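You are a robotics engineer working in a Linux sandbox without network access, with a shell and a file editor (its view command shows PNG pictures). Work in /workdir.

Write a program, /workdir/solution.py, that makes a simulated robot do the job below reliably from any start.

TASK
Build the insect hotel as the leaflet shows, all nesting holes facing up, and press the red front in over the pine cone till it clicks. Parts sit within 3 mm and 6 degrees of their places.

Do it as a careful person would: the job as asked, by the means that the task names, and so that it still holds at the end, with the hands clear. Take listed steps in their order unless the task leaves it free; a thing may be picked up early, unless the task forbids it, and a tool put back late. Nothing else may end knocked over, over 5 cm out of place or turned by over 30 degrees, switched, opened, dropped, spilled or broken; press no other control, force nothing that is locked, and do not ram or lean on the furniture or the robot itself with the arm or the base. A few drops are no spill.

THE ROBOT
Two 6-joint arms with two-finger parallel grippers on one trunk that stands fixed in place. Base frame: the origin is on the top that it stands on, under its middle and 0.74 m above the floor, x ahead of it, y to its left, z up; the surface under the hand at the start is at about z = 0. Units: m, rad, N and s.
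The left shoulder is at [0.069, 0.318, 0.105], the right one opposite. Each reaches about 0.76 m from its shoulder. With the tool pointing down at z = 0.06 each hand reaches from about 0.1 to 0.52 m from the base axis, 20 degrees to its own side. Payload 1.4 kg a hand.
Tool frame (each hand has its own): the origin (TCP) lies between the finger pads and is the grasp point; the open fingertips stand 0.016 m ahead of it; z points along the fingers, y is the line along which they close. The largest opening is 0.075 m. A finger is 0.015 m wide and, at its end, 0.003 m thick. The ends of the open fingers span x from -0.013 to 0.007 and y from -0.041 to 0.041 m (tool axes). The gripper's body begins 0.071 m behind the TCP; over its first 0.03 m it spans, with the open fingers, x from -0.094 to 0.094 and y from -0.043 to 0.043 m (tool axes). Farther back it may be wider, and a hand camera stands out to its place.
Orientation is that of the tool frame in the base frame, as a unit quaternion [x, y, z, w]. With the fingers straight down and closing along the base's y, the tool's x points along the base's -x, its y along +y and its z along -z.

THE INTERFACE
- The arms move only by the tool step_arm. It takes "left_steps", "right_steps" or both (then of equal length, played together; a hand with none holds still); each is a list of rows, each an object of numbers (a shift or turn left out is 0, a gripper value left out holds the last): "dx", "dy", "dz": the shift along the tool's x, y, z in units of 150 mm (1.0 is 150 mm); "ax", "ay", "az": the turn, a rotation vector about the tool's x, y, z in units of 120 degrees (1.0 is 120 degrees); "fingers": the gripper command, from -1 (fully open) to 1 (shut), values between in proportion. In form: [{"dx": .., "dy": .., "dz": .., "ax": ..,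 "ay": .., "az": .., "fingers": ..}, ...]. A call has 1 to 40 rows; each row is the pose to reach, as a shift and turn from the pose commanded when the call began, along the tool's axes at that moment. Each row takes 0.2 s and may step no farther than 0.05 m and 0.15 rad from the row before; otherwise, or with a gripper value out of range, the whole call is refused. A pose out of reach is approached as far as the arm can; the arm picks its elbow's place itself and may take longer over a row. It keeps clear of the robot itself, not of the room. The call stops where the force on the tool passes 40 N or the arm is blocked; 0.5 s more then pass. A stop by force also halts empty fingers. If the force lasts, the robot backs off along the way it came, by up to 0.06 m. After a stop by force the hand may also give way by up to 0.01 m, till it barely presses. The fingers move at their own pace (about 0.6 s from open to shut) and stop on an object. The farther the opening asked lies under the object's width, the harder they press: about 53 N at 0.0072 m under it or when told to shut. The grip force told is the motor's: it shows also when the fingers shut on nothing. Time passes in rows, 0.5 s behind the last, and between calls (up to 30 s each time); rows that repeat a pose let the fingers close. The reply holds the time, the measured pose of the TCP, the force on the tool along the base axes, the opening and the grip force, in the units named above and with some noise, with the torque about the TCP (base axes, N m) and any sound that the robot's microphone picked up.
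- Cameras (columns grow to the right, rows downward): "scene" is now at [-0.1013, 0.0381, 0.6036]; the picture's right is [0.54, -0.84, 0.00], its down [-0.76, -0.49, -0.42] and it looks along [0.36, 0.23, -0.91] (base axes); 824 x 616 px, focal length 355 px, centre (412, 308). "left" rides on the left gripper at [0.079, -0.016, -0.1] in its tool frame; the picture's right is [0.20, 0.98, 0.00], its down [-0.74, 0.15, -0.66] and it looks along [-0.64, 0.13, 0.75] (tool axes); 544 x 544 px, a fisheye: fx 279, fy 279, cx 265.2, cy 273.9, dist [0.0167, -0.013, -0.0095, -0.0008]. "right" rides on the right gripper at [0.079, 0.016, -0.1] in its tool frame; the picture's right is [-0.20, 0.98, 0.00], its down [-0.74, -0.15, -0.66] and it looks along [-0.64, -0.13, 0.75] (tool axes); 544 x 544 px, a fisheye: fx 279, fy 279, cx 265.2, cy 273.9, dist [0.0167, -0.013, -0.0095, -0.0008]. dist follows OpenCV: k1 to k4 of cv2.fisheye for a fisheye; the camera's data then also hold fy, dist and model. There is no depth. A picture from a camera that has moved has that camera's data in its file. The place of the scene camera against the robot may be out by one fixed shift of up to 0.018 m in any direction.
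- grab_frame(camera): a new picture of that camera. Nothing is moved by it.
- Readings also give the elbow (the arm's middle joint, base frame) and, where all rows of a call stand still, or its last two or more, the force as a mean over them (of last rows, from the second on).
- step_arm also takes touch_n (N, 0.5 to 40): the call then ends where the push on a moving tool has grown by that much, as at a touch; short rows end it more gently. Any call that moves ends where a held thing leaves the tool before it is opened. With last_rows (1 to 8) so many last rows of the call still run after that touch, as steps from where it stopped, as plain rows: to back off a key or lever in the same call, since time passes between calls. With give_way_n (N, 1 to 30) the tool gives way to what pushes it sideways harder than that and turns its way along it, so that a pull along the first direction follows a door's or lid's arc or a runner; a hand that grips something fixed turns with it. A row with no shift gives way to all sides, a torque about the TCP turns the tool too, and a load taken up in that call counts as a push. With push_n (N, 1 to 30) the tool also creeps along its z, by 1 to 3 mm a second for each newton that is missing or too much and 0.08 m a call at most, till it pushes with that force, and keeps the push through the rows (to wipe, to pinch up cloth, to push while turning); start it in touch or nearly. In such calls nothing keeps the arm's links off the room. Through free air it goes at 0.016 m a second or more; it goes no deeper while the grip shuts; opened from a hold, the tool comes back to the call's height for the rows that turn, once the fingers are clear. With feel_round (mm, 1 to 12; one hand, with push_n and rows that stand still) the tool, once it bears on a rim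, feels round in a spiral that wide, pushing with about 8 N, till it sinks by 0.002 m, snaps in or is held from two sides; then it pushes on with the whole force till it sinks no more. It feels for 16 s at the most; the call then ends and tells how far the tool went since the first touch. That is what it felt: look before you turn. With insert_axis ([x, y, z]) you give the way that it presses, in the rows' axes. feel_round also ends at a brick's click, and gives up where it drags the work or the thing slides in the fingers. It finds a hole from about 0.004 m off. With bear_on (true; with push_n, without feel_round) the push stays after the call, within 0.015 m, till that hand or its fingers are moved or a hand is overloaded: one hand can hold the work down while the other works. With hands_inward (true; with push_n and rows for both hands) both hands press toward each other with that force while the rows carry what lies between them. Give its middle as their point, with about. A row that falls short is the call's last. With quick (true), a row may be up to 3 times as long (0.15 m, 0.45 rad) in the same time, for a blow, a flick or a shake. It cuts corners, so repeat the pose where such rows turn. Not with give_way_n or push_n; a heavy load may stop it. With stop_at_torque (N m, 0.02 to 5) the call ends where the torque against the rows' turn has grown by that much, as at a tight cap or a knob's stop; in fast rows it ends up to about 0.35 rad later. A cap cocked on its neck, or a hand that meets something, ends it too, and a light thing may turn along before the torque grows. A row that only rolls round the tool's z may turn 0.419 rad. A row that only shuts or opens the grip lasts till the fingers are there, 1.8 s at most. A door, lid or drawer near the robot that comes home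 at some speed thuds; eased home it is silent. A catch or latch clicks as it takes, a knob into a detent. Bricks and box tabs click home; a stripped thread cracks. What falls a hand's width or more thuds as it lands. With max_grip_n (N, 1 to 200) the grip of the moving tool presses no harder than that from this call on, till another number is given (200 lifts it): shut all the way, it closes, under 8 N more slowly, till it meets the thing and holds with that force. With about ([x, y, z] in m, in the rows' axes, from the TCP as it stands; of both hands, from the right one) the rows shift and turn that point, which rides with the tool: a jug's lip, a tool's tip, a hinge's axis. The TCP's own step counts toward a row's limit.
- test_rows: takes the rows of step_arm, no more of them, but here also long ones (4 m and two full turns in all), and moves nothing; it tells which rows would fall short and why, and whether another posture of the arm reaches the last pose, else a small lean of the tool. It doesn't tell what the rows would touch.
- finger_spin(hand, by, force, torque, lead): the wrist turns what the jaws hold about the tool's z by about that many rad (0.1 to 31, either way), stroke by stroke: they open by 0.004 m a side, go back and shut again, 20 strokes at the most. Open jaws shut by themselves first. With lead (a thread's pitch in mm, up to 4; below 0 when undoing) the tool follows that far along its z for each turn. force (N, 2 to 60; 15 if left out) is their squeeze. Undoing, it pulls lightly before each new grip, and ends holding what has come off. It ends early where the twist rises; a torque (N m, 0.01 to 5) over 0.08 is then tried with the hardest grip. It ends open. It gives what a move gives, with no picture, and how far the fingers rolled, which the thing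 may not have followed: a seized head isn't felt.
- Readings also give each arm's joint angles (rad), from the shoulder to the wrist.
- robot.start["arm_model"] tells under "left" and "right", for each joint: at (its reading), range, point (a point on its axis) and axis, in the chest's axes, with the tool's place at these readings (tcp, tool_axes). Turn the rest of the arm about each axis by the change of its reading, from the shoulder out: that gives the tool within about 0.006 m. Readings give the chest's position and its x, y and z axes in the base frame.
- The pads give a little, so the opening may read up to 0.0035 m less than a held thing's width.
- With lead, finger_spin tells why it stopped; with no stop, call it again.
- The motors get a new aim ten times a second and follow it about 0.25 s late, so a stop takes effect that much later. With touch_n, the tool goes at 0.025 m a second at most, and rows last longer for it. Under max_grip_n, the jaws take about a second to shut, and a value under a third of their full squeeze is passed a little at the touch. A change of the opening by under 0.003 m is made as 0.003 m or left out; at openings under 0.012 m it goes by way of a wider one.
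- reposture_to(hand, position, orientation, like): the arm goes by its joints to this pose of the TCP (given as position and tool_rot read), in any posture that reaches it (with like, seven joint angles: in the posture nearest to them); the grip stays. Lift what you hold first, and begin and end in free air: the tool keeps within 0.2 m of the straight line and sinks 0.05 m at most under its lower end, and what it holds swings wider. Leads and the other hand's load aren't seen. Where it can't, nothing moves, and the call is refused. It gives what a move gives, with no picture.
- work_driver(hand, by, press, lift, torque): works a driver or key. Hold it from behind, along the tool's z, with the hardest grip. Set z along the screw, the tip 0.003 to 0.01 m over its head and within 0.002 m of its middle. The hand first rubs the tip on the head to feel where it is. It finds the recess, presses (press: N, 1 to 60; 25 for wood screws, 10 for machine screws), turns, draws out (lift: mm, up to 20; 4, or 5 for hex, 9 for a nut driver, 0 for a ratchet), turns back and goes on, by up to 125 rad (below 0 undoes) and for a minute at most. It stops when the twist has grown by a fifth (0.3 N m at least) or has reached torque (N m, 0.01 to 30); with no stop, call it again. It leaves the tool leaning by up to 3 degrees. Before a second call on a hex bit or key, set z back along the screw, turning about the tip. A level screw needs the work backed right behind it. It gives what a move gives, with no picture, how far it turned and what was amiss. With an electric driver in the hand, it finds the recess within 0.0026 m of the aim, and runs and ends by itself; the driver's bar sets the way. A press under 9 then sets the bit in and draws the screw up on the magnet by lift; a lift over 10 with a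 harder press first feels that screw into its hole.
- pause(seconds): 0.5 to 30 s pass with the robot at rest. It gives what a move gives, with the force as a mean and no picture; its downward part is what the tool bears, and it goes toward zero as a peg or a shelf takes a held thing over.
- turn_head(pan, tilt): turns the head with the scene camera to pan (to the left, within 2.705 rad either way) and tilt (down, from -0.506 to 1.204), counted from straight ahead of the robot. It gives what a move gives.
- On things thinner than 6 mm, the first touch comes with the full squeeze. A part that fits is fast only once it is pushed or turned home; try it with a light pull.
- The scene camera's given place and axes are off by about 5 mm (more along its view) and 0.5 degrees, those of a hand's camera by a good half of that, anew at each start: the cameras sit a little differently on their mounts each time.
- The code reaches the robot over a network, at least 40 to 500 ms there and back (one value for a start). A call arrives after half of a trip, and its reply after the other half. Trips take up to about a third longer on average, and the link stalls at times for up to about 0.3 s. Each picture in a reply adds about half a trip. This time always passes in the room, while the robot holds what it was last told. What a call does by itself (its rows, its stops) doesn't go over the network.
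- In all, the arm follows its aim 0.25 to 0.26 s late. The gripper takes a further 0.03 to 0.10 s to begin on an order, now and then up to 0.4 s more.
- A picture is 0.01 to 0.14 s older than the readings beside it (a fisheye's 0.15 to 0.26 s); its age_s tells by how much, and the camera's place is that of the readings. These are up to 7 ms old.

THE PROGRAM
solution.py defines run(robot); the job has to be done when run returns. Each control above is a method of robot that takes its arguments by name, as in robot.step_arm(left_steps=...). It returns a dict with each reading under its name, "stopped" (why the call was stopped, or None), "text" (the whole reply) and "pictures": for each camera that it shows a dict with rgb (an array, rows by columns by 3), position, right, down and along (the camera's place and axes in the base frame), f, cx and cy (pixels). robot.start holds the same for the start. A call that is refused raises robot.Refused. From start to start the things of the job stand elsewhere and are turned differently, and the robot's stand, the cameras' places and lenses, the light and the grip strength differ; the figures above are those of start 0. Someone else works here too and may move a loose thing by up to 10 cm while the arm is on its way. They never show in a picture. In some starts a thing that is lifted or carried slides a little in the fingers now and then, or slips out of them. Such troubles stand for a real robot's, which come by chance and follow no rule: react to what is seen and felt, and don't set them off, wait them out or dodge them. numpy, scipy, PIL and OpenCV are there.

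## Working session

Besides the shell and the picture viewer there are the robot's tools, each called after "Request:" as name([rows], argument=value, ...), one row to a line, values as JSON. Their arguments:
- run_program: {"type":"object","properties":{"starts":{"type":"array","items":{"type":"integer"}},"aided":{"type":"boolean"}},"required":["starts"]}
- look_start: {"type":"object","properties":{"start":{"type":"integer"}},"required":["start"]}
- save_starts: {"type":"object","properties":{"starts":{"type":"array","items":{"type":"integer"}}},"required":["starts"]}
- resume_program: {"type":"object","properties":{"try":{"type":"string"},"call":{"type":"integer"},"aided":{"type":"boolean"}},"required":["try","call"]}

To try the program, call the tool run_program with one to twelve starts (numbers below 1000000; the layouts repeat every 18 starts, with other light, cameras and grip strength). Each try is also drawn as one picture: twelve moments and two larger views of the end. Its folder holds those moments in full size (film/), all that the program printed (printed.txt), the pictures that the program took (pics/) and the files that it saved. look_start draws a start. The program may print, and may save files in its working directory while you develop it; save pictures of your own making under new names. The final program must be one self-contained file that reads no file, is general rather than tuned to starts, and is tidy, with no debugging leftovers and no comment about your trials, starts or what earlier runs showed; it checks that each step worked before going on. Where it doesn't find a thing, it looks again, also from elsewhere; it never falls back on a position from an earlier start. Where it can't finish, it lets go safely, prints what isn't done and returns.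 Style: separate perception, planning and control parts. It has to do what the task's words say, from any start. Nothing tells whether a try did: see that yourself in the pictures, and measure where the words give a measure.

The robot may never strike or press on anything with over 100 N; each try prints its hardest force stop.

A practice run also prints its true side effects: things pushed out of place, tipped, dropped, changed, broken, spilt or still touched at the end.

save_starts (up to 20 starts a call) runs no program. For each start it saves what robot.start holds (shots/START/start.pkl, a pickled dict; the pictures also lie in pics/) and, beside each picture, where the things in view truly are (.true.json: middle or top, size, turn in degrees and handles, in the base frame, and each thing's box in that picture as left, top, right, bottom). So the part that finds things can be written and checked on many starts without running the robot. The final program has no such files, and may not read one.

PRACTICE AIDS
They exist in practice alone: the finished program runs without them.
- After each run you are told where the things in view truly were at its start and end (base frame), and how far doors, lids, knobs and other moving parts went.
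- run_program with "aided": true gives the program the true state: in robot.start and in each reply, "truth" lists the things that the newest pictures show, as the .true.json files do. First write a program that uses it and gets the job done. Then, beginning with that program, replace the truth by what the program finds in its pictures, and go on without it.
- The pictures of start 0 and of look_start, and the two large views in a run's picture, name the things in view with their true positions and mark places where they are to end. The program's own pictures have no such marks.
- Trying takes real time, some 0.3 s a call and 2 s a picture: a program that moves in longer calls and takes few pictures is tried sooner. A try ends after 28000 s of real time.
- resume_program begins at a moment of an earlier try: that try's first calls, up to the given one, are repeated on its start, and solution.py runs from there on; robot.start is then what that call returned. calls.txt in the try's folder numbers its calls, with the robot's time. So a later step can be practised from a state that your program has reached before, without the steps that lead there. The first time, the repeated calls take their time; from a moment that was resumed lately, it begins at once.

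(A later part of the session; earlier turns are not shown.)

```bash
cd /workdir; ls; ls src dev; wc -l src/*.py
```

```text
bak
dev
pics
runs
shots
solution.py
src
start0
view
dev:
G.pkl
H17.pkl
ba.py
base.py
bh.py
build.sh
bund.py
cal0.py
cal1.py
cal2.py
cell.py
cone10.py
cone11.py
cone12.py
cone13.py
cone14.py
cone2.py
cone3.py
cone4.py
cone5.py
cone6.py
cone7.py
cone8.py
cone9.py
cones.pkl
det.py
detall.sh
e1.py
e2.py
e3.py
e4.py
ed.py
ends.py
ends2.py
ends3.py
final.py
fing.py
flip.py
front.py
front2.py
geo.py
geo2.py
hooks.py
inhand.py
ins.py
k0.py
keep.py
keep2.py
keep3.py
keep4.py
keep5.py
keep6.py
keep7.py
kin.py
lg.sh
lib.py
ls_truth.py
marks.py
mis.sh
mock.py
near.py
orth.py
plan.py
pp.py
r1.py
refind.py
scene0.pkl
scene1.pkl
scene10.pkl
scene11.pkl
scene12.pkl
scene13.pkl
scene14.pkl
scene15.pkl
scene16.pkl
scene17.pkl
scene2.pkl
scene3.pkl
scene4.pkl
scene5.pkl
scene6.pkl
scene7.pkl
scene8.pkl
scene9.pkl
seated.py
sec.sh
seg.sh
sheet.py
show.py
slips.py
story.py
t.py
t1.py
t10.py
t11.py
t12.py
t2.py
t3.py
t4.py
t5.py
t6.py
t7.py
t8.py
t9.py
topple.py
tr.py
truecam.py
x1.py
x2.py
x3.py
x4.py
x5.py
x6.py
x7.py
x8.py
x9.py

src:
a_geometry.py
b_kit.py
c1_view.py
c2_calibration.py
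c3_scene.py
c4_finder.py
d1_room.py
d2_planner.py
e_control.py
f1_workshop.py
f2_builder.py
   278 src/a_geometry.py
   276 src/b_kit.py
   230 src/c1_view.py
    79 src/c2_calibration.py
   156 src/c3_scene.py
   233 src/c4_finder.py
   168 src/d1_room.py
   215 src/d2_planner.py
   151 src/e_control.py
   313 src/f1_workshop.py
   340 src/f2_builder.py
  2439 total
08:53 run 025 = full aided 72..81 (bak/src_run025)
10:15 025: boards TOPPLE at upright stations 6/25 (before touch put_down 2/56) -> main failure; 76,78,81
10:45 solution.py = stub for resume 025_start81 call 498 (release steps); rebuild after
11:12 027: after opening, tool sinks 3.5 mm (stored press) -> finger lands on the KEY top (only 2-4 mm below tips) = likely topple cause
11:20 028 confirms: relax before opening keeps board up -> Arm.relax in put_down DONE. next: 78 stops at 539/573, 81 no aside leg, 76 hotel displaced
11:30 board insertion: 3/22 legs stuck on rim (3 tries each), regrasp fixes; maybe yaw error >10 mrad (idea: yaw wiggle / vary yaw per try)
025_72: real slide of board under-measured by edge-on in-hand fit (scene view as 2nd view would help); regrasp recovered
11:40 done: scoop start pose checked, board way deeper + yaw wiggle. scoop coverage 79% (dev/t6.py); idea if time: shove primitive. next: run 029 = UNAIDED dev build 82..91
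run 029 (unaided dev, 82..91): 8/10; 82 failed at tubes, 84 at 3rd block (tilted on mat edge)
029_84: endless false 'forget' of far tubes via scene view -> need alarm memory. 029_82: tube slid 17 mm (seen in hand!), then fell INTO hotel cell; finder doesn't look there
12:55 done: scene cam registered once, alarms, regrip after big slide (depth_of_grip). next: finder inside hotel (029_82 calls 110-150)
13:05 written find_in_the_hotel (dev/t8.py)
13:10 find_in_the_hotel works on 82. dev/final.py RUN = sheet of last hotel pictures (from pics/)
13:20 dev/final.py RUN [k-th last] written
029's 8 successes verified visually
15:15 board in-hand: keep unmoved fit if turn >35 mrad gains <0.06
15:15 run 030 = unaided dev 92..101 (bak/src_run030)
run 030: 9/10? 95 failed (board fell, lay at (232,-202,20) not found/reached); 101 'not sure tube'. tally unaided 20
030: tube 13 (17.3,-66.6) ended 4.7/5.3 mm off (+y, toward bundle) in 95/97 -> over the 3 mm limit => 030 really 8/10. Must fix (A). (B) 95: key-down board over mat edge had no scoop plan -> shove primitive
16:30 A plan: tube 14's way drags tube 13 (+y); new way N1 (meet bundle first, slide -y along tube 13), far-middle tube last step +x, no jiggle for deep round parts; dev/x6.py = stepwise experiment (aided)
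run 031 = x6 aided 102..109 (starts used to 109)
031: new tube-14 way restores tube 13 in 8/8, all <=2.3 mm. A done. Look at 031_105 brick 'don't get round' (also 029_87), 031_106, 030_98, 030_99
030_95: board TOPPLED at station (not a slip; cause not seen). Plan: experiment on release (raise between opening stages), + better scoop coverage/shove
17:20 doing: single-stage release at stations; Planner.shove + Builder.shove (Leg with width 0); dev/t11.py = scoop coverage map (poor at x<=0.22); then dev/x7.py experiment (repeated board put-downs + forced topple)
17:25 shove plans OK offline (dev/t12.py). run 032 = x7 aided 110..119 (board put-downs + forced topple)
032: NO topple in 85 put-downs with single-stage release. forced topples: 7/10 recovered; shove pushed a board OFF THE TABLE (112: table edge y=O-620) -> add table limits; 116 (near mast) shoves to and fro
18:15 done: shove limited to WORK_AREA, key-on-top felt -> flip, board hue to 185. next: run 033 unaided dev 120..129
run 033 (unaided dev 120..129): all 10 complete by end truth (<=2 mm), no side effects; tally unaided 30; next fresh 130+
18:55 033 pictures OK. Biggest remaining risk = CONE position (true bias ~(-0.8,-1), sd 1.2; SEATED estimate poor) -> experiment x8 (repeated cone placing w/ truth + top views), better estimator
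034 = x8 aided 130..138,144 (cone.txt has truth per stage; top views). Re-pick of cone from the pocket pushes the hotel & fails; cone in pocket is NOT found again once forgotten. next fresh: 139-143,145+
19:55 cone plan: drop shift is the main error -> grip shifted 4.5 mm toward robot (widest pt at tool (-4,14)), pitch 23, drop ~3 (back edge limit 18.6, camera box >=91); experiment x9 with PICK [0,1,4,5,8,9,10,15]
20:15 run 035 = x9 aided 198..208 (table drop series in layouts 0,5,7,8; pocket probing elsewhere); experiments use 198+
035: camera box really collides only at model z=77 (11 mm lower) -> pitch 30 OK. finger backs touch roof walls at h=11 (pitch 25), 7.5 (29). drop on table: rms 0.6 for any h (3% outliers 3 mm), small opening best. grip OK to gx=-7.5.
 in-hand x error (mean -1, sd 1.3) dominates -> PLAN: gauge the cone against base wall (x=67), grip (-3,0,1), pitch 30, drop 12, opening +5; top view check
```

```bash
cd /workdir; cat src/f2_builder.py
```

```text
class Builder:
    """Takes the parts and puts them into the hotel."""

    def __init__(self, shop, lookout):
        self.shop, self.lookout, self.scene = shop, lookout, shop.scene
        self.goal = None

    def build(self):
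        """Fills the seats in their order, trying anew after each mishap."""
        legs = collections.Counter()
        while self.scene.empty_seats():
            seat = self.scene.empty_seats()[0]
            legs[seat] += 1
            if legs[seat] > 18:
                raise Mishap(f"every try with the {seat.kind.name} went wrong")
            leg = self.plan(seat)
            try:
                if leg.station is None:
                    self.pick(leg)
                    self.insert(leg, seat)
                elif leg.width:
                    self.pick(leg)
                    self.put_down(leg.arm, leg.station @ leg.symmetry)
                else:
                    self.shove(leg)
            except Mishap as mishap:
                log("MISHAP", mishap)  # dev
                self.recover(leg.arm)
                if isinstance(mishap, Jam):
                    self.check_neighbours(seat)

    def plan(self, seat):
        """The next leg toward filling the seat. Where there is none, it looks for the parts anew."""
        kind = seat.kind
        for _ in range(3):
            with contextlib.suppress(Mishap):
                if self.lookout.last_seen or not self.scene.loose(kind):
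                    self.lookout.survey()
                leg = self.scene.loose(kind) and self.next_leg(seat)
                if leg:
                    log("LEG", leg.thing.kind.name, leg.arm.hand, leg.thing.pose, "grasp", leg.thing.pose @ leg.grasp, "to", leg.station)  # dev
                    return leg
            log("MISHAP no plan for", kind.name)  # dev
            for thing in self.scene.loose(kind):
                self.lookout.forget(thing)
        raise Mishap(f"no {kind.name} is to be found within reach")

    def next_leg(self, seat):
        strays = [thing for thing in self.scene.loose() if self.scene.is_at_the_hotel(thing)]
        for stray in strays:
            leg = stray.kind is not seat.kind and stray.troubles < 6 and self.planner(stray.kind).aside(stray, stray.position)
            if leg:
                return leg
        things = [stray for stray in strays if stray.kind is seat.kind][:1] or self.scene.loose(seat.kind)
        leg = self.planner(seat.kind).toward(seat, things)
        unclear = [thing for thing in ([leg.thing] if leg else things) if not thing.ends_known]
        if unclear and self.lookout.find_ends(unclear[0]):
            return self.next_leg(seat)
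        if unclear:
            leg = self.planner(seat.kind).aside(unclear[0], unclear[0].position)
        leg = leg or self.make_room(things)
        if not leg and np.ptp(things[0].corners[:, 2]) < 45 * MM and not seat.kind.round:
            leg = self.planner(seat.kind).shove(things[0])
        return leg

    def planner(self, kind):
        return Planner(self.scene, self.shop.arms, self.shop.obstacles, kind)

    def make_room(self, things):
        """A leg that takes away the nearest neighbour of things that the hands can't get at, or None."""
        pairs = [(np.linalg.norm(other.position - thing.position), thing, other)
                 for thing, other in itertools.product(things, self.scene.loose()) if other is not thing]
        for distance, thing, other in sorted(pairs, key=lambda pair: pair[0]):
            leg = distance < Planner.ELBOW_ROOM and self.planner(other.kind).aside(other, thing.position)
            if leg:
                return leg
        return None

    def reachable(self, arm, tool, rises):
        """The first of the poses so much higher than this one that the arm reaches."""
        for rise in rises:
            if arm.kinematics.margin(arm.model.angles(shift(z=rise) @ tool)) > 0.01:
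                return shift(z=rise) @ tool
        raise Mishap("a pose is out of reach")

    def go_to(self, arm, tool, rises, opening=None):
        self.goal = tool
        self.shop.travel(arm, arm.model.angles(self.reachable(arm, tool, rises)), opening)

    def approach(self, leg):
        """Measures the part from above and brings the fingers to it. Returns their pose there, and that above."""
        arm, thing = leg.arm, leg.thing
        thing.troubles += 1
        self.go_to(arm, hovering(scooping(thing.pose @ leg.grasp), thing.corners), (0.02, 0.01, 0), leg.opening)
        self.lookout.look_closely(arm, thing)
        tool = scooping(thing.pose @ leg.grasp)
        hover = hovering(tool, thing.corners)
        arm.glide([hover], 6 * MM)
        arm.settle(hover, PINCH[:3, 3], 1.5 * MM)
        arm.glide(shift(z=-5 * MM) @ [drawn_back(tool), tool] if leg.is_scoop else [tool], 5 * MM)
        log("at grasp", difference(arm.tool, tool)[:3] * 1e3, true_state(thing))  # dev
        if gap(arm.tool, tool)[0] > 9 * MM:
            arm.glide([hover], 6 * MM)
            raise Mishap(f"the fingers don't get down to the {thing.kind.name}")
        return tool, hover

    def shove(self, leg):
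        """Pushes the part toward its station as long as it gives way. Where it has got to must then be seen."""
        arm, thing = leg.arm, leg.thing
        start, hover = self.approach(leg)
        way = (leg.station[:3, 3] - thing.position) * [1, 1, 0]
        for share in (0.25, 0.5, 0.75, 1):
            arm.glide([shift(*share * way) @ start], 4 * MM)
            moved = (arm.tool - start)[:3, 3] * [1, 1, 0]
            log("  shoved", moved * 1e3, share * way * 1e3, arm.reply[arm.hand + "_wrist_force"])  # dev
            if np.linalg.norm(moved - share * way) > 15 * MM:
                break
        thing.pose = shift(*moved) @ thing.pose
        self.lookout.forget(thing)
        back = shift(*moved - 8 * MM * unit(way))
        arm.glide([back @ start, self.reachable(arm, back @ hover, (0.02, 0.01, 0))], 6 * MM)

    def pick(self, leg):
        arm, thing = leg.arm, leg.thing
        tool, hover = self.approach(leg)
        arm.shut(thing.kind.squeeze * (2 if leg.is_scoop else 1))
        log("shut", arm.opening * 1e3, leg.width * 1e3, difference(arm.tool, tool) * 1e3)  # dev
        if not -5 * MM < arm.opening - leg.width < 3.5 * MM:
            has_its_key_on_top = thing.kind is BOARD and thing.pose[2, 2] > 0.9 and abs(arm.opening - leg.width - 7 * MM) < 2 * MM
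            arm.open(leg.opening)
            arm.glide([hover], 6 * MM)
            if has_its_key_on_top and not self.scene.is_in_a_stand(thing.pose):
                thing.pose = thing.pose @ turn(1, np.pi)
            else:
                self.lookout.forget(thing)
            raise Mishap(f"the fingers didn't close on the {thing.kind.name}")
        arm.held, arm.grip = thing, inverse(arm.tool) @ tool @ inverse(leg.grasp)
        arm.grip[1, 3] = inverse(leg.grasp)[1, 3]
        origin, depth = thing.pose, self.depth_of_grip(arm)
        self.lift(arm)
        self.lookout.look_in_hand(arm, self.shop.hand_view(arm))
        if self.depth_of_grip(arm) < min(depth, 0) - 3.5 * MM and not leg.is_scoop and thing.troubles < 3:
            self.lower(arm, origin)
            raise Mishap(f"the {thing.kind.name} has slid nearly out of the fingers")

    def depth_of_grip(self, arm):
        """How far within the load the fingers pinch it."""
        return -arm.held.kind.shape.distance((inverse(arm.grip) @ PINCH)[:3, 3])

    def clearance(self, arm):
        """How far the load could sink before it touches something."""
        return self.shop.obstacles(arm, arm.held).headroom(apply(arm.tool @ arm.grip, arm.held.kind.shape.points), 1) + 4 * MM

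    def lift(self, arm):
        """Raises the load straight up until it is clear of its neighbours."""
        rise = max(25 * MM, 12 * MM - self.clearance(arm))
        arm.glide([self.reachable(arm, arm.tool, np.linspace(rise, 0, 8))], 6 * MM)
        self.check_hold(arm)

    def check_hold(self, arm):
        if arm.has_lost_its_load():
            thing, arm.held = arm.held, None
            thing.pose = arm.tool @ arm.grip
            self.lookout.forget(thing)
            raise Mishap(f"the {thing.kind.name} slipped out of the fingers")

    def carry(self, arm, pose):
        """Brings the load to this pose or a little below."""
        self.go_to(arm, pose @ inverse(arm.grip), (0, -0.005, -0.01))
        self.check_hold(arm)

    def put_down(self, arm, pose):
        thing = arm.held
        self.carry(arm, shift(z=25 * MM) @ pose)
        is_seen = self.lookout.look_in_hand(arm, self.shop.hand_view(arm))
        self.lower(arm, pose)
        thing.troubles -= 1
        if not is_seen or thing.kind is CONE:
            self.lookout.forget(thing)

    def lower(self, arm, pose):
        """Lowers the load toward this pose until the ground holds it back, takes the push off and lets it go."""
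        for height in MM * np.array([12, -4, -8, -12]):
            arm.glide([shift(z=height) @ pose @ inverse(arm.grip)])
            if height < 0 and (arm.tool @ arm.grip)[2, 3] > pose[2, 3] + height + 2.5 * MM:
                break
        arm.relax()
        self.check_hold(arm)
        log("put down", difference(arm.tool @ arm.grip, pose) * 1e3)  # dev
        arm.held.pose = pose
        self.let_go(arm)

    def let_go(self, arm):
        """Opens the fingers just a little, so that they keep the part from toppling, and draws them off."""
        hover, arm.held = hovering(arm.tool, arm.held.corners), None
        arm.open(arm.opening + 2 * MM + Planner.RELEASE)
        arm.glide([self.reachable(arm, hover, rises) for rises in ((0, -0.005, -0.01), (0.02, 0.01, 0, -0.005, -0.01))], 5 * MM)

    def recover(self, arm):
        """After a mishap, notes where it happened and sets down what the hand holds."""
        with contextlib.suppress(Mishap):
            if arm.held:
                self.check_hold(arm)
            if not self.lookout.last_seen:
                arm.setbacks.append(self.goal)
        for _ in range(3):
            station = arm.held and self.planner(arm.held.kind).refuge(arm)
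            try:
                if station is not None:
                    arm.held.troubles += 1
                    self.put_down(arm, station)
            except Mishap:
                log("MISHAP in recovery", sys.exc_info()[1])  # dev
                arm.setbacks.append(self.goal)
        if arm.held:
            self.set_down_on_the_spot(arm)

    def set_down_on_the_spot(self, arm):
        with contextlib.suppress(Mishap):
            arm.glide([self.reachable(arm, arm.tool, np.linspace(-max(self.clearance(arm), 0), 0, 8))])
        arm.held.pose = arm.tool @ arm.grip
        self.lookout.forget(arm.held)
        with contextlib.suppress(Mishap):
            self.let_go(arm)

    def insert(self, leg, seat):
        arm, thing = leg.arm, leg.thing
        for _ in range(3):
            self.carry(arm, self.scene.hotel @ seat.above @ leg.symmetry)
            if not thing.kind.scaly:
                arm.shut()
            view = self.shop.hand_view(arm)
            if not self.lookout.look_in_hand(arm, view):
                raise Mishap(f"the {thing.kind.name} has shifted in the fingers")
            hotel, arm.sounds = self.lookout.look_at_hotel(view), ""
            if self.lead_in(arm, seat, hotel, leg.symmetry @ inverse(arm.grip)):
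                if thing.kind is not FRONT or self.press_home(arm):
                    break
            self.lift(arm)
        else:
            raise Jam(f"the {thing.kind.name} doesn't go in")
        thing.pose, thing.seat = self.scene.hotel @ seat.pose @ leg.symmetry, seat
        with contextlib.suppress(Mishap):
            self.let_go(arm)
        self.check_seat(thing, [self.shop.hand_view(arm)])

    def check_seat(self, thing, views):
        """Looks whether the part sits in its seat. If it sits badly and can be taken again, it counts as loose."""
        pose = self.lookout.look_into_hotel(thing, views)
        if pose is None:
            self.lookout.forget(thing)
            raise Mishap(f"the {thing.kind.name} isn't in its place")
        if not self.scene.sits_well(thing, pose) and thing.kind is not FRONT and thing.troubles < 5:
            thing.pose = pose
            if self.planner(thing.kind).toward(thing.seat, [thing]):
                thing.seat = None
                raise Mishap(f"the {thing.kind.name} sits badly")

    def check_neighbours(self, seat):
        """Looks whether a part beside this seat has shifted into the way."""
        neighbours, views = [thing for thing in self.scene.things if thing.seat and thing.kind in (TUBE, BLOCK, BUNDLE)
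                             and gap(thing.seat.pose, seat.pose)[0] < 42 * MM], []
        if neighbours:
            self.lookout.look_anew(neighbours[0].position, views)
        for thing in neighbours if views else ():
            with contextlib.suppress(Mishap):
                self.check_seat(thing, views)

    def lead_in(self, arm, seat, hotel, holding):
        """Takes the load along the seat's way and down. Tells whether it went in."""
        lead, way, home = (inverse(holding) @ seat.lead)[:3, 3], hotel @ seat.way @ holding, hotel @ seat.home @ holding
        frames = arm.model.frames(np.nan_to_num(arm.model.angles(self.scene.hotel @ seat.pose @ holding))[None])
        room = headroom(frames, arm.opening + 2 * MM + Planner.RELEASE, self.shop.obstacles(arm, arm.held))[0]
        if -room > seat.drop + 8 * MM and seat.hand is None:
            raise Mishap("the fingers have no room in the hotel")
        end = shift(z=np.clip(-room, -2 * MM, seat.drop)) @ home

        def has_reached(tool, or_under=-1.0):
            self.check_hold(arm)
            log("  reached", (apply(arm.tool, lead) - apply(hotel @ seat.pose @ holding, lead)) * 1e3, (apply(tool, lead) - apply(hotel @ seat.pose @ holding, lead)) * 1e3, difference(arm.tool, tool)[3:] * 1e3, arm.reply[arm.hand + "_wrist_force"])  # dev
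            return apply(arm.tool, lead)[2] < max(max(apply(tool, lead)[2], apply(home, lead)[2]) + 4.5 * MM, or_under)

        def is_over_its_place(tolerance):
            return np.linalg.norm((apply(arm.tool, lead) - apply(hotel @ seat.pose @ holding, lead))[:2]) < tolerance

        arm.glide(way[:1], 4 * MM)
        log("  start", (apply(arm.tool, lead) - apply(way[0], lead)) * 1e3, "room", room * 1e3)  # dev
        arm.settle(way[0], lead)
        if np.linalg.norm(apply(arm.tool, lead) - apply(way[0], lead)) > 5 * MM:
            return False
        for step in way[1:-1] if STEPWISE(seat) else []:  # dev
            arm.glide([step], 2.5 * MM)  # dev
            log("  step", (apply(arm.tool, lead) - apply(hotel @ seat.pose @ holding, lead)) * 1e3, (apply(step, lead) - apply(hotel @ seat.pose @ holding, lead)) * 1e3, difference(arm.tool, step)[3:] * 1e3)  # dev
            way = way[-2:]  # dev
        arm.glide(way[1:], 2.5 * MM)
        if not has_reached(way[-1], or_under=hotel[2, 3] + (RIM - 7) * MM):
            return False
        arm.glide([end], 4 * MM)
        falls_from = apply(home, lead)[2] + seat.drop + 8 * MM if seat.kind is TUBE else -1.0
        for _ in range(3):
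            if not has_reached(end, or_under=falls_from) and is_over_its_place(9 * MM):
                self.jiggle(arm, end)
        return has_reached(end, or_under=falls_from) and is_over_its_place(5.5 * MM)

    def jiggle(self, arm, end):
        """Frees a load that has stuck on its way down: circles with a light push, then goes on."""
        height = arm.tool[2, 3] - end[2, 3]
        circle = [nudged(end, [7 * MM * np.cos(a), 7 * MM * np.sin(a), height - a * MM / 2, 0, 0, 0]) for a in range(13)]
        arm.glide(circle + [end], 4 * MM)

    def press_home(self, arm):
        """Presses the front down, harder each time, until it clicks. Tells whether it did."""
        angles, point = arm.angles, arm.grip[:3, 3]
        for force in (15, 24, 33, 40):
            if arm.has_heard_a_click():
                break
            arm.bear_down(angles, point, [(0, 0, -force)])
            log("  press", force, difference(arm.kinematics.tool(arm.angles), arm.kinematics.tool(angles)) * 1e3, arm.reply[arm.hand + "_wrist_force"])  # dev
        arm.bear_down(arm.angles, point, [(0, 0, 0)])
        return arm.has_heard_a_click()


def run(robot):
    shop = Workshop(robot)
    try:
        views = shop.get_ready()
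        lookout = Lookout(shop)
        chosen_seats(shop)  # dev
        lookout.survey(views)
        Builder(shop, lookout).build()
        for thing in lookout.misplaced_parts():
            log("MISPLACED", thing.kind.name)  # dev
            print(f"Not sure that it sits in its place: a {thing.kind.name}.")
    except (Mishap, robot.Refused) as trouble:
        log("GIVEN UP", trouble)  # dev
        seats = shop.scene.empty_seats() if shop.scene else SEATS
        print(f"Stopped: {trouble}. Not put in: {', '.join(seat.kind.name for seat in seats) or 'nothing'}.")
    shop.stand_back()
```

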